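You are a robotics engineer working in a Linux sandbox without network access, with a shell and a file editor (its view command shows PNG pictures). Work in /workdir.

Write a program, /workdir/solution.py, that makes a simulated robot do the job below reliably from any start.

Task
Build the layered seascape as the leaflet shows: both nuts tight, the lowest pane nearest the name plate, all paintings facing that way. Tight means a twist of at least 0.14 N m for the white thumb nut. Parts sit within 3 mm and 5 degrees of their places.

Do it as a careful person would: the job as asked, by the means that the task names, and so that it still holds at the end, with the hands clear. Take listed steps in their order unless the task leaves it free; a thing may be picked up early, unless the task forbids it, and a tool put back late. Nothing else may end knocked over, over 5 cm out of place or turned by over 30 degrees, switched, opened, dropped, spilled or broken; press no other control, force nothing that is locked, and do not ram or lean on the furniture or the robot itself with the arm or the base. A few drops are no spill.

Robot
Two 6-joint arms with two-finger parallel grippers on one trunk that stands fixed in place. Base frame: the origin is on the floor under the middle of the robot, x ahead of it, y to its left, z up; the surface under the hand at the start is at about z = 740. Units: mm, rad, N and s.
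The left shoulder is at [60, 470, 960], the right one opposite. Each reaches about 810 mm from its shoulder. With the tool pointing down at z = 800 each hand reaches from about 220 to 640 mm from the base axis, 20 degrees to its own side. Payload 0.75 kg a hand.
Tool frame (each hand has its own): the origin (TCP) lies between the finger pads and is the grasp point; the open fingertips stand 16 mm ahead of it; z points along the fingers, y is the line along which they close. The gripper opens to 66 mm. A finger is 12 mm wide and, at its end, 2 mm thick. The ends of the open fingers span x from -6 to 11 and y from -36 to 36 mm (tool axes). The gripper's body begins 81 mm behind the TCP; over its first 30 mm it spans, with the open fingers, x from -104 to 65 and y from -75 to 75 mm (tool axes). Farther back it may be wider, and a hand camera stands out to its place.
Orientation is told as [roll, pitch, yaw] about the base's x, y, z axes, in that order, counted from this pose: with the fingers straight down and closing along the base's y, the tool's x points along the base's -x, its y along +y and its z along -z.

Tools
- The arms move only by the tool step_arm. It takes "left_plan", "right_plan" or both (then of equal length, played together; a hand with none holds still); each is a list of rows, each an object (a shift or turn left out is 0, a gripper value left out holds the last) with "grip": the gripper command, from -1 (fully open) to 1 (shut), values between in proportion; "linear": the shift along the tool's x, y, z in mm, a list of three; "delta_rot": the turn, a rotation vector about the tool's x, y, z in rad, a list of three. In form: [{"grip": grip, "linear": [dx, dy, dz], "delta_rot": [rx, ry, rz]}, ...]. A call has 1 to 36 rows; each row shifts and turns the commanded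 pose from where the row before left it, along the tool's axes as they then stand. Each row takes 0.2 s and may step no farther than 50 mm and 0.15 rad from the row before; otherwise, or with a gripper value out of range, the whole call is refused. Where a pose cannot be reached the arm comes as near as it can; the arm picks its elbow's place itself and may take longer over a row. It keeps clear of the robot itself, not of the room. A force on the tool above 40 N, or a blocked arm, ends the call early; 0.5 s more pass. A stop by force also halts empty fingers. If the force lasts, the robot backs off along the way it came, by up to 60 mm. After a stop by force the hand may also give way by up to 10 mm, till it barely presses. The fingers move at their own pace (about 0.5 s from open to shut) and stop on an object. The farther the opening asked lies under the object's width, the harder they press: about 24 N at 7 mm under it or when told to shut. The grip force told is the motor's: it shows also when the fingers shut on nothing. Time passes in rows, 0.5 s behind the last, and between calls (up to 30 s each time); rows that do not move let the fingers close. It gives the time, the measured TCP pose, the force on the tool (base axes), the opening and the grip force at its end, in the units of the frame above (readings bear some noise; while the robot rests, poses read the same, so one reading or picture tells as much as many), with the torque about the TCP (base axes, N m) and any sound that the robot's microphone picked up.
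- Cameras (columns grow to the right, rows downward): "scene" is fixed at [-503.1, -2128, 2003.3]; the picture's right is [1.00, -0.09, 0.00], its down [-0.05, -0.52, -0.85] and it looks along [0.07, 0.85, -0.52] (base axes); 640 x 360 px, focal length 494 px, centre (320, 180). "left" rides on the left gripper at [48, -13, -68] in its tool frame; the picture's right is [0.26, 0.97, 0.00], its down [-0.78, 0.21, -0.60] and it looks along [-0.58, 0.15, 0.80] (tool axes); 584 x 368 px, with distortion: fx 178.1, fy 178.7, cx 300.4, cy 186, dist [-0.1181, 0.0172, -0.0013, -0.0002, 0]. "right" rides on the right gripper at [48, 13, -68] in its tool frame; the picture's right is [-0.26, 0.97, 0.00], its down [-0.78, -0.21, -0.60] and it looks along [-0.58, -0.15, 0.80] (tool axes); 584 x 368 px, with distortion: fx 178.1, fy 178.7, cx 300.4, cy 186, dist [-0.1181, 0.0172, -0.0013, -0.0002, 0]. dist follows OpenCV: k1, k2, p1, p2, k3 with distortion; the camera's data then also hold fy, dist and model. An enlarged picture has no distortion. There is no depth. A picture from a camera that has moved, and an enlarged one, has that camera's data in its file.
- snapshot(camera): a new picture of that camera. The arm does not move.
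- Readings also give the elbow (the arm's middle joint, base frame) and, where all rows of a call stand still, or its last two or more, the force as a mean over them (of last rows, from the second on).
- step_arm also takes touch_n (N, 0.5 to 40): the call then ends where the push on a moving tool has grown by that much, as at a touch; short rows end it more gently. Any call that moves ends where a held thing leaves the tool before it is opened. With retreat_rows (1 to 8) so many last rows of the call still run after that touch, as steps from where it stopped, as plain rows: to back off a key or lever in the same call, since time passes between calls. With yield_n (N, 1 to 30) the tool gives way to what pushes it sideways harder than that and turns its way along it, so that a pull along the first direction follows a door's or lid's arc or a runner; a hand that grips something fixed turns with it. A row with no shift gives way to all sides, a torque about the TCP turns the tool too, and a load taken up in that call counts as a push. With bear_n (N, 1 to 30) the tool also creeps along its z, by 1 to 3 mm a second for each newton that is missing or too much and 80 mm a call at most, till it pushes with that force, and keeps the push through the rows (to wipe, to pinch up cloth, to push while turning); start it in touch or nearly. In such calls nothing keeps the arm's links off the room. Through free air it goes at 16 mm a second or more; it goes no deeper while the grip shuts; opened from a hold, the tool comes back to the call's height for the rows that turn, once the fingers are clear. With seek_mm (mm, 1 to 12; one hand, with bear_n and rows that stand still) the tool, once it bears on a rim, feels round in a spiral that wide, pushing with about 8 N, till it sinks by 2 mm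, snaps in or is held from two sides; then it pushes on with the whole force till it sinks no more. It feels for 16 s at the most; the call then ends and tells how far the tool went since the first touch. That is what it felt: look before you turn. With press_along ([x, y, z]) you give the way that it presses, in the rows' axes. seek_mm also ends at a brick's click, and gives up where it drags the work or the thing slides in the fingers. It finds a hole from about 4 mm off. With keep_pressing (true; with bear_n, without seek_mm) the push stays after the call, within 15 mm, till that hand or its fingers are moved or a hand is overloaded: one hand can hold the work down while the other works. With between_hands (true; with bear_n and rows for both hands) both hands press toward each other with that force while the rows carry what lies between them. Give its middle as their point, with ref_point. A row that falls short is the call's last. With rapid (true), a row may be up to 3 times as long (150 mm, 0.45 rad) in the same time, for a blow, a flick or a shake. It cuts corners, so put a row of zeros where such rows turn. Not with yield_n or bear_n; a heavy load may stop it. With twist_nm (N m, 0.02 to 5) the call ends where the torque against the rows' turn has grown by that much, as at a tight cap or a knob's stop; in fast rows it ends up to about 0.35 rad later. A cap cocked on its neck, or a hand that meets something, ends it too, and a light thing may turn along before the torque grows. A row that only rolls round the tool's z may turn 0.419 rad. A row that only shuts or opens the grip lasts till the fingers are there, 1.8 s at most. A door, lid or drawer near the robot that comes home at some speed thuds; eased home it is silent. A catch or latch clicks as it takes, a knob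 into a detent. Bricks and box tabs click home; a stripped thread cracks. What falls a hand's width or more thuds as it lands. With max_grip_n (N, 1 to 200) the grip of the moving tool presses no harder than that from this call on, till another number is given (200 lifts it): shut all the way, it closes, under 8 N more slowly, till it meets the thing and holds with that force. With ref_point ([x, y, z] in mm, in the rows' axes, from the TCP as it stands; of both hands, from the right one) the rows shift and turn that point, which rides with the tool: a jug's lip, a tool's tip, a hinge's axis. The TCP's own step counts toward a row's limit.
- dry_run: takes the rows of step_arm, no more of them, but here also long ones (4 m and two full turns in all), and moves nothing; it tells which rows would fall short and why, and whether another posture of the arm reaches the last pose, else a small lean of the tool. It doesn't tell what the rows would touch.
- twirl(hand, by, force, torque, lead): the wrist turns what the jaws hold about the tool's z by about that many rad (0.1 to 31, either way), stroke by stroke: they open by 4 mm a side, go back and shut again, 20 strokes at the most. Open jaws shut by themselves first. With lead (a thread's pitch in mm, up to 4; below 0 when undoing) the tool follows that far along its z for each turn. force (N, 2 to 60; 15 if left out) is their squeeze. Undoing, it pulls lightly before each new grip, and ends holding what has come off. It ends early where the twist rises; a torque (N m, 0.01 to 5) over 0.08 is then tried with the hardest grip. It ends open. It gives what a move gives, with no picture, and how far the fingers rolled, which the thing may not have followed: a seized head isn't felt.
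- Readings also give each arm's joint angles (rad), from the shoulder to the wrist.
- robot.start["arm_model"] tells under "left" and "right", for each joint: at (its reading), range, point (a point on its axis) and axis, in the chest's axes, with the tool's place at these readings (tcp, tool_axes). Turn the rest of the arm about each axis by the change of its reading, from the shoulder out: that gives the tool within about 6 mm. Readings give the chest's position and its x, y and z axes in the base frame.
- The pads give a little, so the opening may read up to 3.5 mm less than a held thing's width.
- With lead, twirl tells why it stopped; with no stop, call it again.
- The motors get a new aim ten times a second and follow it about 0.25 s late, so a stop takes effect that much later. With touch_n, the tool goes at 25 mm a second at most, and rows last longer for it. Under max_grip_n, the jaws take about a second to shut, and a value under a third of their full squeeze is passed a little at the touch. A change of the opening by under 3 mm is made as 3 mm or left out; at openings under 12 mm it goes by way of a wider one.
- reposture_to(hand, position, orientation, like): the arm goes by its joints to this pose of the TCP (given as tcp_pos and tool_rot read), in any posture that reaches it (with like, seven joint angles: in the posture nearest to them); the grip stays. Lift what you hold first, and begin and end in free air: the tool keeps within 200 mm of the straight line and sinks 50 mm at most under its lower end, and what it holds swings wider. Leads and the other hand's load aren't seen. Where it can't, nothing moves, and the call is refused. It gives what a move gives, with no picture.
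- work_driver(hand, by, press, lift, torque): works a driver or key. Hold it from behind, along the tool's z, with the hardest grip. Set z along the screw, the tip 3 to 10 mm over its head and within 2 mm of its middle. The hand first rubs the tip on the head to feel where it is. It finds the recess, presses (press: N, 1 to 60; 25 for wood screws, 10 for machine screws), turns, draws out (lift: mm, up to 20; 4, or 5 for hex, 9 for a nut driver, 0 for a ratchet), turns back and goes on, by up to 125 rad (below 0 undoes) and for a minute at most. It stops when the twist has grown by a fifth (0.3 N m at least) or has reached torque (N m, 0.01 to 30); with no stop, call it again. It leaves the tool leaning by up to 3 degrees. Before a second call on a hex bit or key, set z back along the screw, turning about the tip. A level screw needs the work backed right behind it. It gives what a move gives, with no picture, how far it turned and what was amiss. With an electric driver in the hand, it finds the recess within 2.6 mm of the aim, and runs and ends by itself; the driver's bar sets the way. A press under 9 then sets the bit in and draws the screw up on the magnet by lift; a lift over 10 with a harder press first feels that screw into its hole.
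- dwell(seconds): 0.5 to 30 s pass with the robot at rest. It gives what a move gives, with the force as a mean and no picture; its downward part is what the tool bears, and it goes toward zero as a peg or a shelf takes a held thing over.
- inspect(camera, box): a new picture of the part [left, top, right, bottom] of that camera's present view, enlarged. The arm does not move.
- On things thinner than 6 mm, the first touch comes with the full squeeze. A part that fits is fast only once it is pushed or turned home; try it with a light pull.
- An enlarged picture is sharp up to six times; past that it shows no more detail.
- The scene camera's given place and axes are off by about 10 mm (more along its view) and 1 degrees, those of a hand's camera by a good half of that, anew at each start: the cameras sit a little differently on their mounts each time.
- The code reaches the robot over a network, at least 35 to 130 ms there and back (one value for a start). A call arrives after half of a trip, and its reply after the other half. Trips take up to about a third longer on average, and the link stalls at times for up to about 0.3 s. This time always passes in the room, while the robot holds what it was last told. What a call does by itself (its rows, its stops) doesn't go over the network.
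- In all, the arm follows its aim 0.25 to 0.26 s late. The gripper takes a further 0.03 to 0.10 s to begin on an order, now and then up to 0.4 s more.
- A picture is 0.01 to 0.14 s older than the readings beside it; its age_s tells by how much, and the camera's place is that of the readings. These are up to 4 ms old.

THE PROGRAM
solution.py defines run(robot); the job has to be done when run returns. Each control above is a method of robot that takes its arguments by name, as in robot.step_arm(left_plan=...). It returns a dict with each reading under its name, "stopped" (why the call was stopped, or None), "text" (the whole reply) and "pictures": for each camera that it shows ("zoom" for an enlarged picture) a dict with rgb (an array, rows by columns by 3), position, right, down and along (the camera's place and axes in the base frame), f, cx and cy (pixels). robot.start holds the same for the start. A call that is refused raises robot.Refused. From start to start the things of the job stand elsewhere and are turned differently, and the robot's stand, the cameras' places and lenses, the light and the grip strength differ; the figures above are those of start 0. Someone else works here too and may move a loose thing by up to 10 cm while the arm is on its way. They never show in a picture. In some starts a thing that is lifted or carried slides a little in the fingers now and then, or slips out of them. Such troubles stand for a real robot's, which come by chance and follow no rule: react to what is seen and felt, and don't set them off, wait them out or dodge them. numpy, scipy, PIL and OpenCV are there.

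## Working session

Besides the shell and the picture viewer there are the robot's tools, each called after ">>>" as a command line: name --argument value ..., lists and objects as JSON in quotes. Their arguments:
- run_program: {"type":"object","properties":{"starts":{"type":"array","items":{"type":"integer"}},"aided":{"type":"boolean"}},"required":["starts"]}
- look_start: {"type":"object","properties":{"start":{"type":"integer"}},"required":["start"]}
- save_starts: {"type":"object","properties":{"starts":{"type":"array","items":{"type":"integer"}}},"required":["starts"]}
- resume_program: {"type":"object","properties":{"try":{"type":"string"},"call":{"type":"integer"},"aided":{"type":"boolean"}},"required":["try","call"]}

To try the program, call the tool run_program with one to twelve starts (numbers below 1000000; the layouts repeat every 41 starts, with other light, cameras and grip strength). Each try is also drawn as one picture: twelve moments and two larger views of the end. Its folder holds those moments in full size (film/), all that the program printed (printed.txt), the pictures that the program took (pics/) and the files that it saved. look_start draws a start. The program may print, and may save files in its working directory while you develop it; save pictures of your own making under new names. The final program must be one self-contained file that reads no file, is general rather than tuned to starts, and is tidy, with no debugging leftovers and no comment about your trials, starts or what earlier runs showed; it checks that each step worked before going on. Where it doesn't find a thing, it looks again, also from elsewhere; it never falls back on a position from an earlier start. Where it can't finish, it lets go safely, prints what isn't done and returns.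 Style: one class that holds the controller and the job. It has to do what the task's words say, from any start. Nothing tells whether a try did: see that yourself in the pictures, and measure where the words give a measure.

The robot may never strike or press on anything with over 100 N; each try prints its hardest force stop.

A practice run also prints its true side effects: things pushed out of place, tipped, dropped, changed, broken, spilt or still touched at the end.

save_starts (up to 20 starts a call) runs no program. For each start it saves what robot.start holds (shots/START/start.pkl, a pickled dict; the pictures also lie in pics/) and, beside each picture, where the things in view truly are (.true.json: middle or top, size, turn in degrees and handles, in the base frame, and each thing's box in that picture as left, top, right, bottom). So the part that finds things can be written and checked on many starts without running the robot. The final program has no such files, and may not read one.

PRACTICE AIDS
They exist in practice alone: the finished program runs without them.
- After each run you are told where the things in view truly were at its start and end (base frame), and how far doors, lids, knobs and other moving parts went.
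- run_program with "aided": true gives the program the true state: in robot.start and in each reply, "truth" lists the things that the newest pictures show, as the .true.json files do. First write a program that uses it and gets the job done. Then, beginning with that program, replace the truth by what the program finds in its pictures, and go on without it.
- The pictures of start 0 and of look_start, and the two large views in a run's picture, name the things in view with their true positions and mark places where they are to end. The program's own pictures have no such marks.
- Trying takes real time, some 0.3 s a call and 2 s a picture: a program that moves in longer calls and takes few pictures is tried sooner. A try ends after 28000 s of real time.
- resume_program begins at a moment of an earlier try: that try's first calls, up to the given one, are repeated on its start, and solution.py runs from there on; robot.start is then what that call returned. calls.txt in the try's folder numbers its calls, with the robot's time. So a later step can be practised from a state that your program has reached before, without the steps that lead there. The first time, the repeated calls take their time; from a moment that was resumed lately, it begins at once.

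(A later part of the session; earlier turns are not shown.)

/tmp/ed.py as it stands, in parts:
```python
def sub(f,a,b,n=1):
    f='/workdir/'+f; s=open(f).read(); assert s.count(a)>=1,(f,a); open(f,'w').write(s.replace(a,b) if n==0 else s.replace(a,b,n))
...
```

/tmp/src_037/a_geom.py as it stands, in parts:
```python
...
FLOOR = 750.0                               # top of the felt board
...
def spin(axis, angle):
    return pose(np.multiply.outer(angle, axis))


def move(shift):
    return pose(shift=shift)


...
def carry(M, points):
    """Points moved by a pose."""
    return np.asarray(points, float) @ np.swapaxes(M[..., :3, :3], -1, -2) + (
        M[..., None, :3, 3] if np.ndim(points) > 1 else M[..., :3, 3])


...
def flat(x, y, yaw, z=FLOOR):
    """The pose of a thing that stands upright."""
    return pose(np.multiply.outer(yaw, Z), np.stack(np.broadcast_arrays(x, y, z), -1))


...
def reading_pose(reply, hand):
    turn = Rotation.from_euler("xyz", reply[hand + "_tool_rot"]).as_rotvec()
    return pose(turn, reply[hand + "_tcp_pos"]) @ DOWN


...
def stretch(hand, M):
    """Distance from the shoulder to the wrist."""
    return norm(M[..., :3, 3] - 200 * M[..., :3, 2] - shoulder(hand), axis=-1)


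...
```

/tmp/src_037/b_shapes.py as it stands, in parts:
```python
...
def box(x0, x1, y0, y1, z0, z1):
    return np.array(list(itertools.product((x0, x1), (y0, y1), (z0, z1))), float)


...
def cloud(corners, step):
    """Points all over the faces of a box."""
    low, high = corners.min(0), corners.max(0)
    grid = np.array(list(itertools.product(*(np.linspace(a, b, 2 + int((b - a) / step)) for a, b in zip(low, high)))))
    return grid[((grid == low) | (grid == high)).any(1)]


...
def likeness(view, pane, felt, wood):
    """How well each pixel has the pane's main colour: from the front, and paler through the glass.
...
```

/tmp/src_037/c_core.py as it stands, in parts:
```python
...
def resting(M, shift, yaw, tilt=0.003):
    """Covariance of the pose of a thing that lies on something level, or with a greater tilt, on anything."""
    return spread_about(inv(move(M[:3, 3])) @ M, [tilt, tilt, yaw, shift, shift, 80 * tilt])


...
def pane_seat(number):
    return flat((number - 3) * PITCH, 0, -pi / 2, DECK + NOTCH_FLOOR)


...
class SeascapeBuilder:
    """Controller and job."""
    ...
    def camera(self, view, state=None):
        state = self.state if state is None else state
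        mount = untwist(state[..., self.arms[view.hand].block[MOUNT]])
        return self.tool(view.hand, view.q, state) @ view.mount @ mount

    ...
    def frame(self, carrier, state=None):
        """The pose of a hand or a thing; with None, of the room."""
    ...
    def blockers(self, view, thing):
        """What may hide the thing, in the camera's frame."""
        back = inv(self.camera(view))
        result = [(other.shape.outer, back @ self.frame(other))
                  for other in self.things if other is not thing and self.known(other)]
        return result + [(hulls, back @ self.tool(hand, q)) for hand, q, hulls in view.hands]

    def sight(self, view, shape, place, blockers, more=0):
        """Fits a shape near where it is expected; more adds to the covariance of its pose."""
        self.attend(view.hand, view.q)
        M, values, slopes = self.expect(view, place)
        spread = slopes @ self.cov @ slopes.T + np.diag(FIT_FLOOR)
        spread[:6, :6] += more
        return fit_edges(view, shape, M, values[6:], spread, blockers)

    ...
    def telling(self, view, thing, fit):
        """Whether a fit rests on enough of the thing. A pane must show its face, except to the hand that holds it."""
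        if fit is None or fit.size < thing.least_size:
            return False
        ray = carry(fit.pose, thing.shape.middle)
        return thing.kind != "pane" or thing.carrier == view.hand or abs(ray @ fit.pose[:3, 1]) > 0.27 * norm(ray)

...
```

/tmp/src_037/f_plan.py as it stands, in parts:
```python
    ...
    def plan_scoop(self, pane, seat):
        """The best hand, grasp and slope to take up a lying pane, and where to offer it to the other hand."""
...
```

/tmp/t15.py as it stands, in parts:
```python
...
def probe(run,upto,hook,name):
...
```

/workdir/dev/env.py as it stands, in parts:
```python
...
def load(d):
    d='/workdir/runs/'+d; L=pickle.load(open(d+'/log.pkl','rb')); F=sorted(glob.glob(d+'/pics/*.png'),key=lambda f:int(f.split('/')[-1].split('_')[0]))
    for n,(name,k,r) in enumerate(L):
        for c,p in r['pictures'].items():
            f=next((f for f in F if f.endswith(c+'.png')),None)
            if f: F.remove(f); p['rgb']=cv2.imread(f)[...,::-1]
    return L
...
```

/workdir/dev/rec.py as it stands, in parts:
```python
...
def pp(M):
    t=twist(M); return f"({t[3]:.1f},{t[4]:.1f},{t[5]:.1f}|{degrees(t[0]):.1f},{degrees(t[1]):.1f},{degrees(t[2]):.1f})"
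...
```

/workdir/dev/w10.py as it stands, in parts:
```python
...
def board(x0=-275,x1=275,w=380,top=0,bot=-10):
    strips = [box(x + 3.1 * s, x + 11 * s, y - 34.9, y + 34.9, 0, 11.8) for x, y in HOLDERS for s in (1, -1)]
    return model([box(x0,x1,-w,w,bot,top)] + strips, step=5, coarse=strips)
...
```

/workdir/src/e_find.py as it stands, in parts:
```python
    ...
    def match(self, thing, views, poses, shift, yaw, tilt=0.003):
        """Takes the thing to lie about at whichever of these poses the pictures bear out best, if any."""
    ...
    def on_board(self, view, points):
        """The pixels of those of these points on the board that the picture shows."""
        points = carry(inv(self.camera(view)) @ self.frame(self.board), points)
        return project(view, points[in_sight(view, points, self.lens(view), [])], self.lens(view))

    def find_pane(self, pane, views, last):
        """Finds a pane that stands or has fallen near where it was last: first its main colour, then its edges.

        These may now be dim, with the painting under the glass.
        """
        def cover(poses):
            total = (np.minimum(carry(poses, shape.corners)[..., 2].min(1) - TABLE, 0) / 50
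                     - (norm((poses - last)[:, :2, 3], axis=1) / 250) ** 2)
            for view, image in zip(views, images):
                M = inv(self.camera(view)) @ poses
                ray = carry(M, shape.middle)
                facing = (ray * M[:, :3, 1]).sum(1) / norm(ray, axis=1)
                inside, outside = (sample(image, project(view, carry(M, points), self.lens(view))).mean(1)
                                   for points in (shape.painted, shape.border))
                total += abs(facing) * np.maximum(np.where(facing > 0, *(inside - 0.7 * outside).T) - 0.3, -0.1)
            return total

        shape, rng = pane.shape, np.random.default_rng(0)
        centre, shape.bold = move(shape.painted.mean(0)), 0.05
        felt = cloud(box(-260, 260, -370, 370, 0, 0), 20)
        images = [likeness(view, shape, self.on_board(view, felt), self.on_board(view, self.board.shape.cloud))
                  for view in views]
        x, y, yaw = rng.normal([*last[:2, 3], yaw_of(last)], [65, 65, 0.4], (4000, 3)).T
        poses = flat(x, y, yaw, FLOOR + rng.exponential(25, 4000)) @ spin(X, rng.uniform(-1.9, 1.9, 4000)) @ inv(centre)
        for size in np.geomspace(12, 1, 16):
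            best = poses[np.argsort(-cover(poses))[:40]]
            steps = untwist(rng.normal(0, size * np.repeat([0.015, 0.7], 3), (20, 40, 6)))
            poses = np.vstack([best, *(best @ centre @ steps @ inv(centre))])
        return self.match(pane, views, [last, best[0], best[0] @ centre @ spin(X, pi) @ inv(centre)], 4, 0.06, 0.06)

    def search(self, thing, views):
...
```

```bash
cd /workdir && cat /tmp/fd.py; cat dev/rp.py; cat > /tmp/t34.py <<'EOF'
exec(open('/tmp/t15.py').read().split("import copy\ndef h1")[0])
import copy, pickle
def h(n,B,d,a):
    if n>340 and n<360:
        d,a=copy.deepcopy((d,a)); B.__dict__.update(d)
        globals()['KEEP']=(B,a)
        p,V,last=a
        print(n,'last',pp(last))
        m=SeascapeBuilder.match
        def mm(s,thing,views,poses,*r):
            for M in poses:
                print(' cand',pp(M),carry(M,p.shape.middle).round())
                for v in views:
                    thing.pose=M
                    f=s.sight(v,thing.shape,lambda _:M,s.blockers(v,thing),resting(M,*r))
                    print('    ',None if f is None else (round(f.share,2),round(f.size),s.telling(v,thing,f),carry(s.camera(v)@f.pose,p.shape.middle).round()))
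            thing.pose=None
            return m(s,thing,views,poses,*r)
        SeascapeBuilder.match=mm
        print(B.find_pane(p,V,last))
        T=flat(347,317,-pi/2,758)@spin(X,radians(-104))@move(-p.shape.middle)
        T2=flat(347,317,-pi/2,758)@spin(X,radians(104))@move(-p.shape.middle)
        print(mm(B,p,V,[T,T2],4,0.06,0.06))
        SeascapeBuilder.match=m
        for i,v in enumerate(V):
            felt = cloud(box(-260, 260, -370, 370, 0, 0), 20)
            L=likeness(v, p.shape, B.on_board(v, felt), B.on_board(v, B.board.shape.cloud))
            im=np.hstack([v.image[...,::-1],np.dstack([L[...,0]*255,L[...,1]*255,L[...,1]*0])]).astype(np.uint8)
            cv2.imwrite(f'/tmp/lk{i}.png',im)
        cv2.imwrite('/tmp/lk.png',np.vstack([cv2.imread(f'/tmp/lk{i}.png') for i in range(len(V))]))
probe('038_start487',356,h,'find_pane')
EOF
OMP_NUM_THREADS=1 python3 /tmp/t34.py 2>&1 | tail -50
```

```text
exec(open('/workdir/dev/env.py').read()); exec(open('/workdir/dev/hooks.py').read())
START=pickle.load(open('/workdir/shots/0/start.pkl','rb'))
def case(f):
    d,name,V,last,T,out,pose_=pickle.load(open(f,'rb')); B=SeascapeBuilder(Record(start=START)); pickle.dump(d,open('/tmp/fp/ck%d.tmp'%os.getpid(),'wb')); restore(B,'/tmp/fp/ck%d.tmp'%os.getpid())
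    for v in V: v.image=v.image.astype(np.float32)
    return B,next(p for p in B.panes if p.name==name),V,last,T,out,pose_
FILES=sorted(glob.glob('/tmp/fp/*.pkl'))
# replay of a logged run: replies and pictures in the logged order, whatever is asked
exec(open('/workdir/dev/env.py').read())
import glob
class Stop(BaseException): pass
class Replay:
    Refused=ZeroDivisionError
    def __init__(s,run,upto=1e9):
        s.L=pickle.load(open(f'/workdir/runs/{run}/log.pkl','rb')); s.n=0; s.upto=upto; st=int(run.split('start')[1])
        s.files=sorted(glob.glob(f'/workdir/runs/{run}/pics/*.png')); s.dir=f'/workdir/runs/{run}/pics'
        s.pics=[(f,json.load(open(f[:-3]+'json'))) for f in s.files]; s.k=0
        s.start=s.fill(s.L[0][2])
    def fill(s,r):
        r=dict(r); out={}
        for c,p in r['pictures'].items():
            for f,j in s.pics:
                if f.endswith(c+'.png') and np.allclose(j['position'],p['position'],atol=.06) and abs(j['f']-p['f'])<.06 and abs(j['cx']-p['cx'])<.06: out[c]={**p,'rgb':cv2.imread(f)[...,::-1]}; break
            else: out[c]={**p,'rgb':np.zeros((368,584,3),np.uint8)}
        r['pictures']=out; return r
    def __getattr__(s,name):
        def f(**k):
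            if s.n>=min(s.upto,len(s.L)-1): raise Stop
            s.n+=1; assert s.L[s.n][0]==name,(s.n,name,s.L[s.n][0]); return s.fill(s.L[s.n][2])
        return f
def replay(run,upto):
    "steps through the log without the program's logic; gives builder and the views taken"
    R=Replay(run); B=SeascapeBuilder(R); views=[]
    for n in range(1,upto+1):
        name,k,_=R.L[n]; r=B.call(name)
        if name in('snapshot','inspect'): v=B.view_of(k['camera'],list(r['pictures'].values())[0]); v.n=n; views.append(v)
    return B,views
def surveyed(run):
    R=Replay(run); n=[i for i,l in enumerate(R.L) if l[0]=='snapshot'][13]; B,V=replay(run,n)
    B.see_fingers(*V[:7]); B.see_fingers(*V[7:])
    assert B.find_base(V) and B.find_board(V); return B,V,R
A nut is tight: the twist on it has reached 0.31 N m.
A nut is tight: the twist on it has reached 0.32 N m.
353 last (385.5,315.0,749.6|-0.0,-0.0,-90.3)
 cand (385.5,315.0,749.6|-0.0,-0.0,-90.3) [385. 315. 781.]
     (np.float64(0.23), 116, np.True_, array([387., 317., 784.]))
     (np.float64(0.44), 119, np.True_, array([376., 314., 785.]))
     (np.float64(0.24), 113, np.True_, array([385., 308., 785.]))
     (np.float64(0.23), 122, np.True_, array([387., 314., 783.]))
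 cand (322.5,316.3,743.3|-66.7,66.1,-71.8) [353. 316. 745.]
     (np.float64(0.48), 116, np.True_, array([346., 316., 749.]))
     (np.float64(0.56), 86, np.True_, array([348., 315., 751.]))
     (np.float64(0.52), 152, np.True_, array([344., 314., 754.]))
     (np.float64(0.47), 115, np.True_, array([348., 318., 748.]))
 cand (351.1,316.3,750.3|71.6,-72.7,-67.0) [320. 316. 748.]
     (np.float64(0.35), 85, np.True_, array([320., 315., 748.]))
     (np.float64(0.49), 75, np.True_, array([330., 318., 735.]))
     (np.float64(0.28), 127, np.True_, array([321., 314., 748.]))
     (np.float64(0.37), 105, np.True_, array([322., 318., 748.]))
False
 cand (316.9,317.0,765.5|-79.5,79.5,-62.1) [347. 317. 758.]
     (np.float64(0.32), 128, np.True_, array([342., 317., 756.]))
     (np.float64(0.51), 88, np.True_, array([352., 315., 750.]))
     (np.float64(0.36), 137, np.True_, array([349., 314., 760.]))
     (np.float64(0.4), 124, np.True_, array([351., 317., 761.]))
 cand (377.1,317.0,765.5|79.5,-79.5,-62.1) [347. 317. 758.]
     (np.float64(0.65), 112, np.True_, array([346., 315., 757.]))
     (np.float64(0.64), 119, np.True_, array([348., 315., 758.]))
     (np.float64(0.59), 123, np.True_, array([346., 315., 757.]))
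     (np.float64(0.78), 109, np.True_, array([348., 317., 756.]))
True
```

```bash
cd /workdir && python3 - <<'EOF'
exec(open('/tmp/ed.py').read())
sub('src/e_find.py','''        return self.match(pane, views, [last, best[0], best[0] @ centre @ spin(X, pi) @ inv(centre)], 4, 0.06, 0.06)
''','''        reversed_ = [best[0] @ pivot @ spin(X, pi) @ inv(pivot) for pivot in (centre, move(shape.middle))]
        return self.match(pane, views, [last, best[0], *reversed_], 4, 0.06, 0.06)
''')
EOF
cat dev/env.py; cat >> /tmp/t34.py <<'EOF'
B,(p,V,last)=KEEP
print(pp(p.pose), carry(p.pose,p.shape.middle))
t0=time.time(); pl=B.plan_scoop(p,B.frame(B.base)@pane_seat(1)); print(pl.cost, getattr(pl,'hand',None), time.time()-t0)
if pl.cost<np.inf: print(pp(pl.grasp), degrees(pl.slope), [pp(w) for w in pl.way])
EOF
OMP_NUM_THREADS=1 python3 /tmp/t34.py 2>&1 | tail -34
```

```text
import glob,pickle,time,json,sys,os
exec(''.join(open(f).read() for f in sorted(glob.glob('/workdir/src/[a-y]_*.py'))))
np.set_printoptions(suppress=True,linewidth=190,precision=2)
def overlay(view,items,scale=1.5,blockers=()):
    im=cv2.resize(view.image.clip(0,255).astype(np.uint8),None,fx=scale,fy=scale,interpolation=cv2.INTER_CUBIC)
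    for it in items:
        shape,M,lens=it[:3]; e=visible_edges(view,shape,M,lens,it[3] if len(it)>3 else blockers)
        if e is None: continue
        for a in (e.pixels+.5)*scale-.5: cv2.circle(im,tuple(int(round(v*4)) for v in a),3,(255,0,255),-1,cv2.LINE_AA,2)
    return im
def sheet(ims,name='/tmp/m.png',cols=2):
    h=max(i.shape[0] for i in ims);w=max(i.shape[1] for i in ims)
    ims=[np.pad(i,((0,h-i.shape[0]),(0,w-i.shape[1]),(0,0))) for i in ims]; ims+=[ims[0]*0]*(-len(ims)%cols)
    cv2.imwrite(name,np.vstack([np.hstack(ims[i:i+cols]) for i in range(0,len(ims),cols)])[...,::-1])
def label(im,t): cv2.putText(im,str(t),(4,16),0,.5,(255,0,0),1,cv2.LINE_AA); return im
def pp(M):
    t=twist(M); return f"({t[3]:.1f},{t[4]:.1f},{t[5]:.1f}|{degrees(t[0]):.1f},{degrees(t[1]):.1f},{degrees(t[2]):.1f})"
def load(d):
    d='/workdir/runs/'+d; L=pickle.load(open(d+'/log.pkl','rb')); F=sorted(glob.glob(d+'/pics/*.png'),key=lambda f:int(f.split('/')[-1].split('_')[0]))
    for n,(name,k,r) in enumerate(L):
        for c,p in r['pictures'].items():
            f=next((f for f in F if f.endswith(c+'.png')),None)
            if f: F.remove(f); p['rgb']=cv2.imread(f)[...,::-1]
    return L
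def truths(L):
    T={}
    for n,k,r in L:
        for t in r.get('truth') or []: T[(t['name'],tuple(t['centre']))]=t
    return list(T.values())
def views_of(L):
    B=SeascapeBuilder(Record(start=L[0][2])); V=[]
    for n,(name,k,r) in enumerate(L):
        if 'left_tcp_pos' in r:
            B.reply=r
            for h,a in B.arms.items(): a.q=backward(h,reading_pose(r,h))
        for c,p in r['pictures'].items():
            if c!='scene' and k.get('camera')!='scene': v=B.view_of(k.get('camera',c),p); v.n=n; V.append(v)
    return B,V
     (np.float64(0.23), 116, np.True_, array([387., 317., 784.]))
     (np.float64(0.44), 119, np.True_, array([376., 314., 785.]))
     (np.float64(0.24), 113, np.True_, array([385., 308., 785.]))
     (np.float64(0.23), 122, np.True_, array([387., 314., 783.]))
 cand (322.5,316.3,743.3|-66.7,66.1,-71.8) [353. 316. 745.]
     (np.float64(0.48), 116, np.True_, array([346., 316., 749.]))
     (np.float64(0.56), 86, np.True_, array([348., 315., 751.]))
     (np.float64(0.52), 152, np.True_, array([344., 314., 754.]))
     (np.float64(0.47), 115, np.True_, array([348., 318., 748.]))
 cand (351.1,316.3,750.3|71.6,-72.7,-67.0) [320. 316. 748.]
     (np.float64(0.35), 85, np.True_, array([320., 315., 748.]))
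     (np.float64(0.49), 75, np.True_, array([330., 318., 735.]))
     (np.float64(0.28), 127, np.True_, array([321., 314., 748.]))
     (np.float64(0.37), 105, np.True_, array([322., 318., 748.]))
 cand (384.4,316.1,747.6|71.6,-72.7,-67.0) [353. 316. 745.]
     (np.float64(0.58), 110, np.True_, array([349., 316., 748.]))
     (np.float64(0.49), 89, np.True_, array([350., 314., 752.]))
     (np.float64(0.45), 133, np.True_, array([347., 312., 743.]))
     (np.float64(0.59), 106, np.True_, array([349., 318., 749.]))
False
 cand (316.9,317.0,765.5|-79.5,79.5,-62.1) [347. 317. 758.]
     (np.float64(0.32), 128, np.True_, array([342., 317., 756.]))
     (np.float64(0.51), 88, np.True_, array([352., 315., 750.]))
     (np.float64(0.36), 137, np.True_, array([349., 314., 760.]))
     (np.float64(0.4), 124, np.True_, array([351., 317., 761.]))
 cand (377.1,317.0,765.5|79.5,-79.5,-62.1) [347. 317. 758.]
     (np.float64(0.65), 112, np.True_, array([346., 315., 757.]))
     (np.float64(0.64), 119, np.True_, array([348., 315., 758.]))
     (np.float64(0.59), 123, np.True_, array([346., 315., 757.]))
     (np.float64(0.78), 109, np.True_, array([348., 317., 756.]))
True
(377.6,315.2,764.5|80.0,-79.9,-61.8) [347.61 315.22 756.65]
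30.44314103937612 left 1.611363410949707
(-59.9,0.0,6.5|0.0,65.0,-0.0) 38.0 ['(368.1,389.0,775.6|129.0,-21.5,-11.7)', '(368.1,365.0,775.5|129.0,-21.5,-11.7)', '(358.4,363.5,812.4|129.0,-21.5,-11.7)', '(352.7,349.7,834.1|129.0,-21.5,-11.7)']
```

```bash
cd /workdir && cat src/a_geom.py; cat > /tmp/t35.py <<'EOF'
exec(open('/workdir/dev/env.py').read())
L=pickle.load(open('/workdir/runs/038_start492/log.pkl','rb'))
for n in range(513,568):
    name,k,r=L[n]
    if 'left_tcp_pos' in r and name=='step_arm' and 'left_plan' in k:
        M=reading_pose(r,'left'); print(n,len(k['left_plan']),np.round(r['left_joint angles'],2),round(float(stretch('left',M))),np.round(r['left_tcp_pos'],1),r['left_wrist_force'],'OOR' if 'out of reach' in r['text'] else '',r['stopped'])
EOF
python3 /tmp/t35.py
```

```text
"""Builds the layered seascape: light bar, rails, thumb nuts, then the panes.

The hand cameras fit edge models of the parts. One Kalman filter holds the
errors of both arms and the poses of all parts, so that every picture also
calibrates the arm that took it. Units are mm and rad; poses are 4 x 4
matrices, and the geometry helpers work on stacks of them.
"""
import contextlib
import functools
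import itertools
from types import SimpleNamespace as Record

import cv2
import numpy as np
from numpy import degrees, pi, radians
from numpy.linalg import inv, norm
from scipy.spatial import ConvexHull, KDTree
from scipy.spatial.transform import Rotation

X, Y, Z = np.eye(3)
SIDE = {"left": 1, "right": -1}
OTHER = {"left": "right", "right": "left"}
DOWN = np.diag([-1.0, 1, -1, 1])            # the tool at roll = pitch = yaw = 0
FLOOR = 750.0                               # top of the felt board
TABLE = 740.0


# ---------------------------------------------------------------- geometry

def pose(turn=(0, 0, 0), shift=(0, 0, 0)):
    """The pose with this rotation vector and this position."""
    turn, shift = np.broadcast_arrays(np.asarray(turn, float), np.asarray(shift, float))
    M = np.zeros(turn.shape[:-1] + (4, 4))
    M[..., :3, :3] = Rotation.from_rotvec(turn.reshape(-1, 3).copy()).as_matrix().reshape(turn.shape + (3,))
    M[..., :3, 3], M[..., 3, 3] = shift, 1
    return M


def spin(axis, angle):
    return pose(np.multiply.outer(angle, axis))


def move(shift):
    return pose(shift=shift)


def twist(M):
    """Rotation vector and position of a pose, as six numbers."""
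    turn = Rotation.from_matrix(M[..., :3, :3].reshape(-1, 3, 3)).as_rotvec()
    return np.concatenate([turn.reshape(M.shape[:-2] + (3,)), M[..., :3, 3]], -1)


def untwist(t):
    return pose(t[..., :3], t[..., 3:])


def adjoint(M):
    """Turns a small twist about the frame M into one about the frame that M is given in."""
    turn = M[:3, :3]
    return np.block([[turn, np.zeros((3, 3))], [np.cross(M[:3, 3], turn, axis=0), turn]])


def carry(M, points):
    """Points moved by a pose."""
    return np.asarray(points, float) @ np.swapaxes(M[..., :3, :3], -1, -2) + (
        M[..., None, :3, 3] if np.ndim(points) > 1 else M[..., :3, 3])


def yaw_of(M):
    return np.arctan2(M[..., 1, 0], M[..., 0, 0])


def wrap(angle):
    return (angle + pi) % (2 * pi) - pi


def flat(x, y, yaw, z=FLOOR):
    """The pose of a thing that stands upright."""
    return pose(np.multiply.outer(yaw, Z), np.stack(np.broadcast_arrays(x, y, z), -1))


def slid(M, toward):
    """The pose, shifted level and turned about the upright till it is like the other one."""
    return flat(*toward[:2, 3], yaw_of(toward @ inv(M)), M[2, 3]) @ move(-M[:3, 3]) @ M


def line(a, b, step=20):
    """Poses from just after a to b, along a straight line."""
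    way = twist(inv(a) @ b)
    count = 1 + int(max(norm(way[3:]), 150 * norm(way[:3])) / step)
    return a @ untwist(np.outer(np.arange(1, count + 1) / count, way))


def reading_pose(reply, hand):
    turn = Rotation.from_euler("xyz", reply[hand + "_tool_rot"]).as_rotvec()
    return pose(turn, reply[hand + "_tcp_pos"]) @ DOWN


# ---------------------------------------------------------------- the arms

AIM_LOW = np.array([-3.04, -1.8, 0.25, -3.04, 0.05, -3.04])
AIM_HIGH = np.array([3.04, 1.215, 3.09, 3.04, 2.19, 3.04])
JOINT_LOW = np.array([-2.0, -1.7, 0.2, -3.0, 0.3, -3.0])            # what plans keep to
JOINT_HIGH = np.array([2.6, 1.19, 2.9, 3.0, 2.16, 3.0])
JOINT_FRICTION = np.array([2.5, 8.0, 7.5, 2.6, 4.5, 3.0]) / 1000
JOINT_GIVE = np.array([0, -3.1, -1.7, -10.0, -6.0, 0]) / 1000       # rad per N m of weight
WORTH_TURNING = np.array([0.7, 2.5, 2.0, 1.5, 1.5, 1.5]) / 1000     # least move for which a joint reverses
REACH = 598.0                               # shoulder to wrist
UPPER_ARM = np.array([59.55, 0, 300])


def shoulder(hand):
    return np.array([60.0, 470 * SIDE[hand], 960])


def links(hand, q):
    """The frames of the six joints, and last that of the tool."""
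    axes = (-SIDE[hand] * Z, Y, Y) + (-SIDE[hand] * Z, Y, -SIDE[hand] * Z)
    steps = (shoulder(hand), 0 * Z, UPPER_ARM, 300 * Z, 0 * Z, 0 * Z)
    frames = [np.eye(4)]
    for k, (axis, step) in enumerate(zip(axes, steps)):
        frames.append(frames[-1] @ pose(np.multiply.outer(q[..., k], axis), step))
    return frames[1:] + [frames[-1] @ move(200 * Z)], axes


def forward(hand, q):
    return links(hand, q)[0][-1]


def stretch(hand, M):
    """Distance from the shoulder to the wrist."""
    return norm(M[..., :3, 3] - 200 * M[..., :3, 2] - shoulder(hand), axis=-1)


def backward(hand, M):
    """Joint angles for a tool pose, elbow up."""
    wrist = M[..., :3, 3] - 200 * M[..., :3, 2] - shoulder(hand)
    upper, crook = norm(UPPER_ARM), np.arctan2(UPPER_ARM[0], UPPER_ARM[2])
    bend = np.arccos(np.clip((norm(wrist, axis=-1) ** 2 - upper ** 2 - 9e4) / (600 * upper), -1, 1))
    bearing = np.arctan2(wrist[..., 1], wrist[..., 0])
    slope = (np.arctan2(norm(wrist[..., :2], axis=-1), wrist[..., 2])
             - np.arctan2(300 * np.sin(bend), upper + 300 * np.cos(bend)))
    W = spin(Y, -slope - bend) @ spin(Z, -bearing) @ M
    side = SIDE[hand]
    return np.stack([-side * bearing, slope - crook, bend + crook,
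                     -side * np.arctan2(W[..., 1, 2], W[..., 0, 2]),
                     np.arccos(np.clip(W[..., 2, 2], -1, 1)),
                     -side * np.arctan2(W[..., 2, 1], -W[..., 2, 0])], -1)


def weight_torques(hand, q):
    """Torque (N m) of the arm's own weight about each joint."""
    frames, axes = links(hand, q)
    masses = ((1, 0.8, UPPER_ARM * 0.6), (2, 0.7, 170 * Z), (5, 0.9, 90 * Z))
    total = np.zeros(np.shape(q))
    for link, mass, centre in masses:
        point = carry(frames[link], centre)
        for k in range(1, min(link, 4) + 1):
            lever = np.cross(point - frames[k][..., :3, 3], -9.8e-3 * mass * Z)
            total[..., k] += ((frames[k][..., :3, :3] @ axes[k]) * lever).sum(-1)
    return total


def within_reach(hand, M):
    """The pose, drawn level toward the shoulder as far as the arm's length asks."""
    wrist = M[:3, 3] - 200 * M[:3, 2] - shoulder(hand)
    share = np.sqrt(max(REACH ** 2 - wrist[2] ** 2, 0)) / norm(wrist[:2])
    return move(min(share - 1, 0) * wrist * [1, 1, 0]) @ M


def rows_between(hand, a, b, pace=1.0):
    """Rows of step_arm that take the aim from one set of joint angles to another."""
    poses = forward(hand, np.linspace(a, b, 9))
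    steps = twist(inv(poses[:-1]) @ poses[1:])
    size = max(norm(steps[:, :3], axis=1).max() / 0.14, norm(steps[:, 3:], axis=1).max() / 46) * 8
    poses = forward(hand, np.linspace(a, b, int(size / pace) + 2))
    return [{"delta_rot": step[:3].tolist(), "linear": step[3:].tolist()}
            for step in twist(inv(poses[:-1]) @ poses[1:])]


def grip_for(opening):
    return float(np.clip(1 - opening / 33, -1, 1))
513 2 [0.04 0.99 0.   0.72 0.59 1.41 1.51] 585 [644.8 333.1 866.9] [6.6, -1.5, 5.7]  None
514 1 [0.04 1.   0.   0.71 0.6  1.41 1.5 ] 586 [644.7 333.4 865.3] [-21.0, -0.1, 1.6]  None
515 5 [0.04 0.97 0.   0.66 0.59 1.48 1.54] 589 [643.3 335.4 895.2] [-1.4, -1.5, -9.5]  None
516 15 [0.6  0.72 0.   1.04 0.66 1.1  1.91] 552 [491.3  41.5 935.5] [23.1, -15.4, -2.4]  None
520 2 [0.6  0.71 0.   1.06 0.68 1.09 1.89] 550 [490.1  40.1 933.1] [20.8, -14.0, -1.4]  None
523 2 [0.6  0.71 0.   1.08 0.69 1.06 1.87] 547 [490.4  40.3 928. ] [19.8, -11.5, -1.7]  None
524 20 [0.6  0.73 0.   1.11 0.7  1.03 1.84] 543 [488.   40.7 907.3] [-9.2, 6.0, 1.8]  None
525 4 [0.6  0.71 0.   1.15 0.72 1.02 1.82] 539 [487.5  46.1 908.2] [21.5, -17.0, -4.7]  None
526 20 [0.64 0.77 0.   1.   0.56 1.1  1.98] 558 [490.5  33.9 910.6] [-11.2, 8.8, 1.2]  None
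527 20 [0.63 0.77 0.   1.02 0.57 1.1  1.97] 556 [490.2  38.8 904.2] [5.6, -1.4, 5.8]  None
528 3 [0.63 0.78 0.   1.   0.56 1.09 1.97] 557 [492.5  35.2 904.5] [-17.8, 17.2, 3.1]  None
529 20 [0.63 0.78 0.   1.01 0.57 1.09 1.97] 556 [492.3  37.4 901.3] [-6.7, 9.8, 7.1]  None
532 6 [0.63 0.76 0.   0.95 0.55 1.16 2.02] 564 [491.9  36.4 928.4] [-1.4, -0.6, -10.7]  None
533 2 [0.66 0.76 0.   0.87 0.43 1.25 2.11] 572 [489.2  39.1 942.8] [-4.9, 4.2, -8.5]  None
536 4 [0.66 0.79 0.   0.88 0.41 1.23 2.12] 571 [488.4  40.3 920.7] [-14.8, 11.2, -3.0]  None
539 4 [0.66 0.79 0.   0.89 0.41 1.22 2.1 ] 570 [489.   39.4 919. ] [26.2, -19.5, -1.4]  None
540 19 [0.67 0.78 0.   0.92 0.42 1.19 2.09] 567 [485.7  38.7 913.3] [12.1, -10.0, -2.9]  None
541 2 [0.66 0.78 0.   0.94 0.43 1.18 2.07] 564 [487.6  42.7 910.6] [20.7, -17.8, -3.6]  None
542 20 [0.7  0.86 0.   0.75 0.31 1.31 2.19] 583 [488.4  30.3 912.1] [1.6, -1.8, 5.8]  None
543 20 [0.69 0.86 0.   0.76 0.31 1.31 2.19] 582 [489.2  37.4 905.3] [-21.0, 17.6, -1.6]  None
544 2 [0.69 0.87 0.   0.76 0.3  1.3  2.19] 582 [491.8  36.5 905.1] [-1.3, 6.5, 11.6]  None
545 19 [0.7  0.87 0.   0.78 0.31 1.29 2.18] 581 [491.2  36.  902.3] [-4.1, 8.2, 8.7]  None
548 6 [0.7  0.86 0.   0.68 0.3  1.38 2.2 ] 588 [490.5  35.6 932.3] [8.5, -7.4, -6.7]  None
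549 3 [0.72 0.9  0.   0.57 0.22 1.49 2.25] 595 [487.5  38.5 939.6] [-24.5, 20.8, -6.9]  None
552 3 [0.72 0.92 0.   0.58 0.22 1.48 2.25] 595 [487.2  37.4 924.6] [-8.0, 7.8, 0.4]  None
555 4 [0.72 0.92 0.   0.6  0.22 1.46 2.25] 594 [487.3  36.4 920.5] [28.1, -23.8, 1.2]  None
556 19 [0.72 0.9  0.   0.65 0.23 1.42 2.24] 591 [486.5  36.9 916.1] [21.9, -19.6, 1.2]  None
557 20 [0.72 0.92 0.   0.65 0.23 1.42 2.24] 590 [487.   38.3 904.8] [9.0, -5.4, 6.0]  None
558 4 [0.71 0.88 0.   0.7  0.23 1.4  2.22] 587 [486.5  41.6 910.1] [25.9, -24.3, 0.0]  None
559 20 [0.75 1.11 0.   0.24 0.14 1.67 2.31] 606 [486.8  30.1 908.2] [-4.2, 5.2, 0.3]  None
560 3 [0.75 1.08 0.   0.32 0.14 1.62 2.3 ] 605 [486.9  30.6 906.4] [12.0, -10.7, 1.4]  None
561 20 [0.76 1.06 0.   0.37 0.14 1.58 2.3 ] 604 [487.6  29.4 902.5] [15.9, -11.4, 11.0]  None
564 6 [0.76 1.07 0.   0.31 0.14 1.7  2.32] 605 [474.6  39.3 909.4] [16.2, -14.2, -2.8]  None
565 4 [0.76 1.02 0.   0.44 0.14 1.54 2.29] 601 [485.5  29.9 902. ] [24.3, -22.7, -0.6]  None
566 1 [0.76 1.02 0.   0.41 0.14 1.56 2.29] 602 [487.   29.3 913.8] [14.9, -13.6, 2.2]  None
567 4 [0.76 0.88 0.   0.55 0.14 1.56 2.3 ] 597 [474.3  38.8 950.6] [25.1, -21.7, 2.3]  None
```

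```bash
cd /workdir && cat dev/j1.py; cat cfg.json; cat mk.sh; cat dev/hooks.py; cat dev/rec.py; sed -n 325,350p runs/038_start487/calls.txt | cut -c1-150
```

```text
STEPS=[('found',lambda B:B.find_all()),('bar',lambda B:B.mount(B.bar,BAR_SEATS)),('rails',lambda B:B.fit_rails()),('near',lambda B:B.bring_base_near()),('nuts',lambda B:B.fit_nuts())]+[
  (n,lambda B,k=k:B.mount(B.panes[k],pane_seat(k)[None])) for k,n in enumerate(PANES)]+[('true',lambda B:B.true_up())]
def run(robot):
    import json,os
    r=Rec(robot); cfg=json.load(open('/workdir/cfg.json')); names=[n for n,_ in STEPS]; first=0
    try:
        if cfg.get('from'):
            r.start={**r.start,'pictures':pickle.load(open('/workdir/shots/0/start.pkl','rb'))['pictures']}
        B=traced(r)
        if cfg.get('from'):
            restore(B,f"/workdir/runs/{cfg['try']}/ck_{cfg['from']}.pkl"); first=names.index(cfg['from'])+1
        r.limit=r.start['t']+STEPLIMIT
        for n,f in STEPS[first:names.index(cfg.get('to','sunset'))+1]: f(B); B.mark(n)
        for h in SIDE: B.withdraw(h)
    except (Exception,KeyboardInterrupt): traceback.print_exc(limit=-2); r.say(traceback.format_exc())
    finally: r.save()
{"to":"true"}
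#!/bin/sh
cd /workdir; cat src/[a-y]_*.py dev/rec.py dev/hooks.py dev/$1.py > solution.py; python3 -c "import solution" && wc -l solution.py


def traced(r):
    class T(SeascapeBuilder):
        def see(s, view, thing, motion=None):
            s.fits=[]; c0=inv(s.camera(view))@s.frame(thing); out=super().see(view,thing,motion); c1=inv(s.camera(view))@s.frame(thing)
            r.say('  see',thing.name,out,' '.join(f'{f.share:.2f}/{f.size:.0f}/{f.surprise:.1f}' if f else '-' for f in s.fits),'moved',pp(inv(c0)@c1),'pose',pp(thing.pose))
            if SHOW and out is not None: s.draw(view,thing)
            return out
        def draw(s,view,thing):
            if not hasattr(view,'ov'): view.ov=cv2.resize(view.image.clip(0,255).astype(np.uint8),None,fx=2,fy=2,interpolation=cv2.INTER_CUBIC); view.n=getattr(view,'n',r.n)
            e=visible_edges(view,thing.shape,inv(s.camera(view))@s.frame(thing),s.lens(view),s.blockers(view,thing))
            if e is not None:
                for a in (e.pixels+.5)*2-.5: cv2.circle(view.ov,tuple(int(round(v*4)) for v in a),3,(255,0,255),-1,cv2.LINE_AA,2)
            cv2.imwrite(f'ov{view.n:03d}.jpg',view.ov[...,::-1])
        def photograph(s,*a,**k):
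            v=super().photograph(*a,**k); v.n=r.n; s.tell(); return v
        def tell(s):
            old=s.__dict__.setdefault('told',set())
            for t in r.log[-1][2].get('truth') or []:
                key=f"{t['name']} {t['centre']} yaw {t.get('yaw')} z {t.get('foot_top_z')} "+' '.join(f'{k}={v}' for k,v in t.items() if k not in('name','centre','yaw','foot_top_z','size','box','handles','boxes'))
                if key not in old: old.add(key); r.say('    TRUE',key[:200])
        def sight(s,*a,**k):
            f=super().sight(*a,**k); s.__dict__.setdefault('fits',[]).append(f); return f
        def glide(s,hand,poses,**k):
            out=super().glide(hand,poses,**k); r.say('  glide',hand,out,'miss',(s.tool(hand)-poses[-1])[:3,3],degrees(twist(s.tool(hand)@inv(poses[-1]))[:3]),'F',s.reply[hand+'_wrist_force'],'op',s.opening(hand),s.rel(hand)); return out
        def rel(s,hand):
            t=s.arms[hand].held
            return '' if t is None or not s.known(s.base) else 'in base '+pp(inv(s.frame(s.base))@s.frame(t))
        def travel(s,hand,goal,grip=None):
            out=super().travel(hand,goal,grip); r.say(' travel',hand,out,goal[:3,3],'miss',(s.tool(hand)-goal)[:3,3]); return out
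        def grip(s,hand,opening):
            super().grip(hand,opening); r.say('  grip',hand,opening,'->',s.opening(hand),s.reply[hand+'_grasp_force'])
        def roll(s,hand,goal,opening=None,**k):
            out=super().roll(hand,goal,opening,**k); r.say('  roll',hand,round(goal,2),opening,'at',round(float(-SIDE[hand]*s.arms[hand].q[5]),2),'twist',round(float(s.twist_felt(hand)),3),'op',s.opening(hand),s.reply[hand+'_grasp_force'],'F',s.reply[hand+'_wrist_force'],'tool',carry(inv(s.frame(s.base)),s.tool(hand)[:3,3])); return out
        def plan(s,thing,*a,**k):
            p=super().plan(thing,*a,**k); r.say('PLAN',thing.name,p.cost<1e9 and (p.hand,int(p.goal),round(float(p.cost),1),p.opening,pp(p.grasp@DOWN))); return p
        def survey(s):
            s.surveys=getattr(s,'surveys',0)+1
            if s.surveys>MAXSURVEY: raise KeyboardInterrupt('dev survey limit')
            return super().survey()
        def mark(s,name):
            r.limit=s.reply['t']+STEPLIMIT
            d={k:v for k,v in s.__dict__.items() if k not in('robot','fits','pick')}
            d['reply']={k:v for k,v in s.reply.items() if k!='pictures'}
            pickle.dump({k:v for k,v in _plain(d).items()},open(f'ck_{name}.pkl','wb')); r.say('MARK',name,'t',s.reply['t'])
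    for name in ('pick','insert','release','locate','examine','match','find_name_plate','fetch','mount','drag','screw','review','post_watcher','set_down','home','stage','take_hold','entered','tighten','recover','search','make_way','straighten','true_up','turn_over','scoop','shove','find_pane','place','descend'):
        if hasattr(SeascapeBuilder,name):
            def wrap_(name=name,f=getattr(SeascapeBuilder,name)):
                def g(s,*a,**k):
                    r.say(name.upper(),*[getattr(x,'name',x) for x in a if isinstance(x,str) or hasattr(x,'name')]); out=f(s,*a,**k)
                    r.say(name.upper(),'->',pp(out) if isinstance(out,np.ndarray) and out.shape==(4,4) else out if isinstance(out,(bool,np.bool_,type(None))) else '..'); return out
                return g
            setattr(T,name,wrap_())
    return T(r)
SHOW=True; MAXSURVEY=2; STEPLIMIT=480
FEATS={'whiteness':whiteness,'brownness':brownness}
def _plain(d):
    import copy
    d=copy.deepcopy(d)
    for t in d['things']:
        if hasattr(t,'feature'): t.feature=t.feature.__name__
    return d
def restore(B,path):
    d=pickle.load(open(path,'rb')); fresh=[dict(vars(t)) for t in B.things]; reply=B.reply
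    B.__dict__.update(d); B.reply=reply
    for t,f in zip(B.things,fresh): t.__dict__.update({k:v for k,v in f.items() if k not in('pose','carrier') and not (t.kind=='base' and k in('shape','least_share'))}); t.shape.__dict__.setdefault('bold',0.12)


import pickle, time, traceback
np.set_printoptions(suppress=True,linewidth=190,precision=2)
def pp(M):
    t=twist(M); return f"({t[3]:.1f},{t[4]:.1f},{t[5]:.1f}|{degrees(t[0]):.1f},{degrees(t[1]):.1f},{degrees(t[2]):.1f})"
class Rec:
    def __init__(s,r):
        s.r=r; s.start=r.start; s.Refused=r.Refused; s.log=[('start',{},s.slim(r.start))]; s.n=0; s.limit=1e9; s.f=open('log.txt','w')
    def slim(s,r): return {**r,'pictures':{c:{k:v for k,v in p.items() if k!='rgb'} for c,p in (r.get('pictures') or {}).items()}}
    def __getattr__(s,name):
        def f(**k):
            r=getattr(s.r,name)(**k); s.n+=1; s.log.append((name,k,s.slim(r)))
            if r.get('t',0)>s.limit: raise KeyboardInterrupt('dev time limit')
            if r.get('stopped'): s.say('STOPPED',name,r['stopped'])
            for l in r['text'].split('\n'):
                if l and not l.startswith(('t:','left_','right_','chest','left joints','right joints')) and name not in('snapshot','inspect'): s.say('  TEXT',l[:200])
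            return r
        return f
    def say(s,*a): print(s.n,*a,file=s.f,flush=True)
    def save(s): pickle.dump(s.log,open('log.pkl','wb'))
325 606.5 s step_arm
326 607.5 s step_arm
327 607.6 s snapshot
328 607.6 s inspect
329 610.7 s step_arm
330 612.3 s step_arm
331 612.3 s snapshot
332 612.4 s inspect
333 617.2 s step_arm
334 619.6 s step_arm
335 619.6 s snapshot
336 620.8 s reposture_to
337 624.2 s step_arm
338 624.3 s snapshot
339 625.8 s step_arm
340 626.8 s step_arm
341 627.7 s step_arm
342 628.9 s step_arm
343 630.2 s step_arm
344 631.2 s step_arm
345 632.4 s step_arm
346 635.9 s step_arm
347 635.9 s snapshot
348 640.4 s step_arm
349 640.4 s snapshot
350 645.2 s step_arm
```

```bash
cd /workdir && python3 - <<'EOF'
exec(open('/tmp/ed.py').read())
sub('src/e_find.py','''        reversed_ = [best[0] @ pivot @ spin(X, pi) @ inv(pivot) for pivot in (centre, move(shape.middle))]
        return self.match(pane, views, [last, best[0], *reversed_], 4, 0.06, 0.06)
''','''        pivots = move([shape.painted.mean(0), shape.middle])
        guesses = np.vstack([best[:1], best[0] @ pivots @ spin(X, pi) @ inv(pivots)])
        sunk = FLOOR - carry(guesses, shape.corners)[..., 2].min(1)
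        raised = (move(np.outer(sunk, Z)) @ guesses)[sunk > 3]
        return self.match(pane, views, [last, *guesses, *raised], 4, 0.06, 0.06)
''')
EOF
ls /tmp/fp/*.pkl | wc -l; (OMP_NUM_THREADS=1 python3 /tmp/t34.py 2>&1 | tail -50 | head -42) ; time (OMP_NUM_THREADS=1 python3 /tmp/t13.py 0 2 pane > /tmp/o0.txt 2>&1 & OMP_NUM_THREADS=1 python3 /tmp/t13.py 1 2 pane > /tmp/o1.txt 2>&1; wait); cat /tmp/o0.txt /tmp/o1.txt | sort | awk '{print}' | grep -v " ok " ; cat /tmp/o0.txt /tmp/o1.txt | grep -c " ok "
```

```text
121
 cand (385.5,315.0,749.6|-0.0,-0.0,-90.3) [385. 315. 781.]
     (np.float64(0.23), 116, np.True_, array([387., 317., 784.]))
     (np.float64(0.44), 119, np.True_, array([376., 314., 785.]))
     (np.float64(0.24), 113, np.True_, array([385., 308., 785.]))
     (np.float64(0.23), 122, np.True_, array([387., 314., 783.]))
 cand (322.5,316.3,743.3|-66.7,66.1,-71.8) [353. 316. 745.]
     (np.float64(0.48), 116, np.True_, array([346., 316., 749.]))
     (np.float64(0.56), 86, np.True_, array([348., 315., 751.]))
     (np.float64(0.52), 152, np.True_, array([344., 314., 754.]))
     (np.float64(0.47), 115, np.True_, array([348., 318., 748.]))
 cand (351.1,316.3,750.3|71.6,-72.7,-67.0) [320. 316. 748.]
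     (np.float64(0.35), 85, np.True_, array([320., 315., 748.]))
     (np.float64(0.49), 75, np.True_, array([330., 318., 735.]))
     (np.float64(0.28), 127, np.True_, array([321., 314., 748.]))
     (np.float64(0.37), 105, np.True_, array([322., 318., 748.]))
 cand (384.4,316.1,747.6|71.6,-72.7,-67.0) [353. 316. 745.]
     (np.float64(0.58), 110, np.True_, array([349., 316., 748.]))
     (np.float64(0.49), 89, np.True_, array([350., 314., 752.]))
     (np.float64(0.45), 133, np.True_, array([347., 312., 743.]))
     (np.float64(0.59), 106, np.True_, array([349., 318., 749.]))
 cand (322.5,316.3,753.3|-66.7,66.1,-71.8) [353. 316. 755.]
     (np.float64(0.48), 116, np.True_, array([346., 316., 749.]))
     (np.float64(0.57), 116, np.True_, array([352., 313., 757.]))
     (np.float64(0.51), 152, np.True_, array([344., 314., 755.]))
     (np.float64(0.5), 124, np.True_, array([347., 318., 754.]))
 cand (351.1,316.3,757.6|71.6,-72.7,-67.0) [320. 316. 755.]
     (np.float64(0.33), 87, np.True_, array([318., 316., 754.]))
     (np.float64(0.24), 110, np.True_, array([319., 317., 756.]))
     (np.float64(0.29), 128, np.True_, array([319., 315., 750.]))
     (np.float64(0.37), 106, np.True_, array([321., 317., 750.]))
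 cand (384.4,316.1,757.6|71.6,-72.7,-67.0) [353. 316. 755.]
     (np.float64(0.65), 127, np.True_, array([346., 316., 758.]))
     (np.float64(0.47), 122, np.True_, array([353., 316., 757.]))
     (np.float64(0.51), 149, np.True_, array([345., 315., 758.]))
     (np.float64(0.76), 108, np.True_, array([348., 317., 756.]))
False
 cand (316.9,317.0,765.5|-79.5,79.5,-62.1) [347. 317. 758.]
     (np.float64(0.32), 128, np.True_, array([342., 317., 756.]))
     (np.float64(0.51), 88, np.True_, array([352., 315., 750.]))
     (np.float64(0.36), 137, np.True_, array([349., 314., 760.]))
     (np.float64(0.4), 124, np.True_, array([351., 317., 761.]))
 cand (377.1,317.0,765.5|79.5,-79.5,-62.1) [347. 317. 758.]
247_180 sand p t 90 z752 --  
259_240 surf p t 90 z752 --  
260_440 lighth t 78 z762 BAD [11. -4. -1.]
303_288 wave p t 90 z752 --  
310_269 wave p t 90 z752 --  
86
real	2m13.891s
user	4m15.071s
sys	0m4.306s
```

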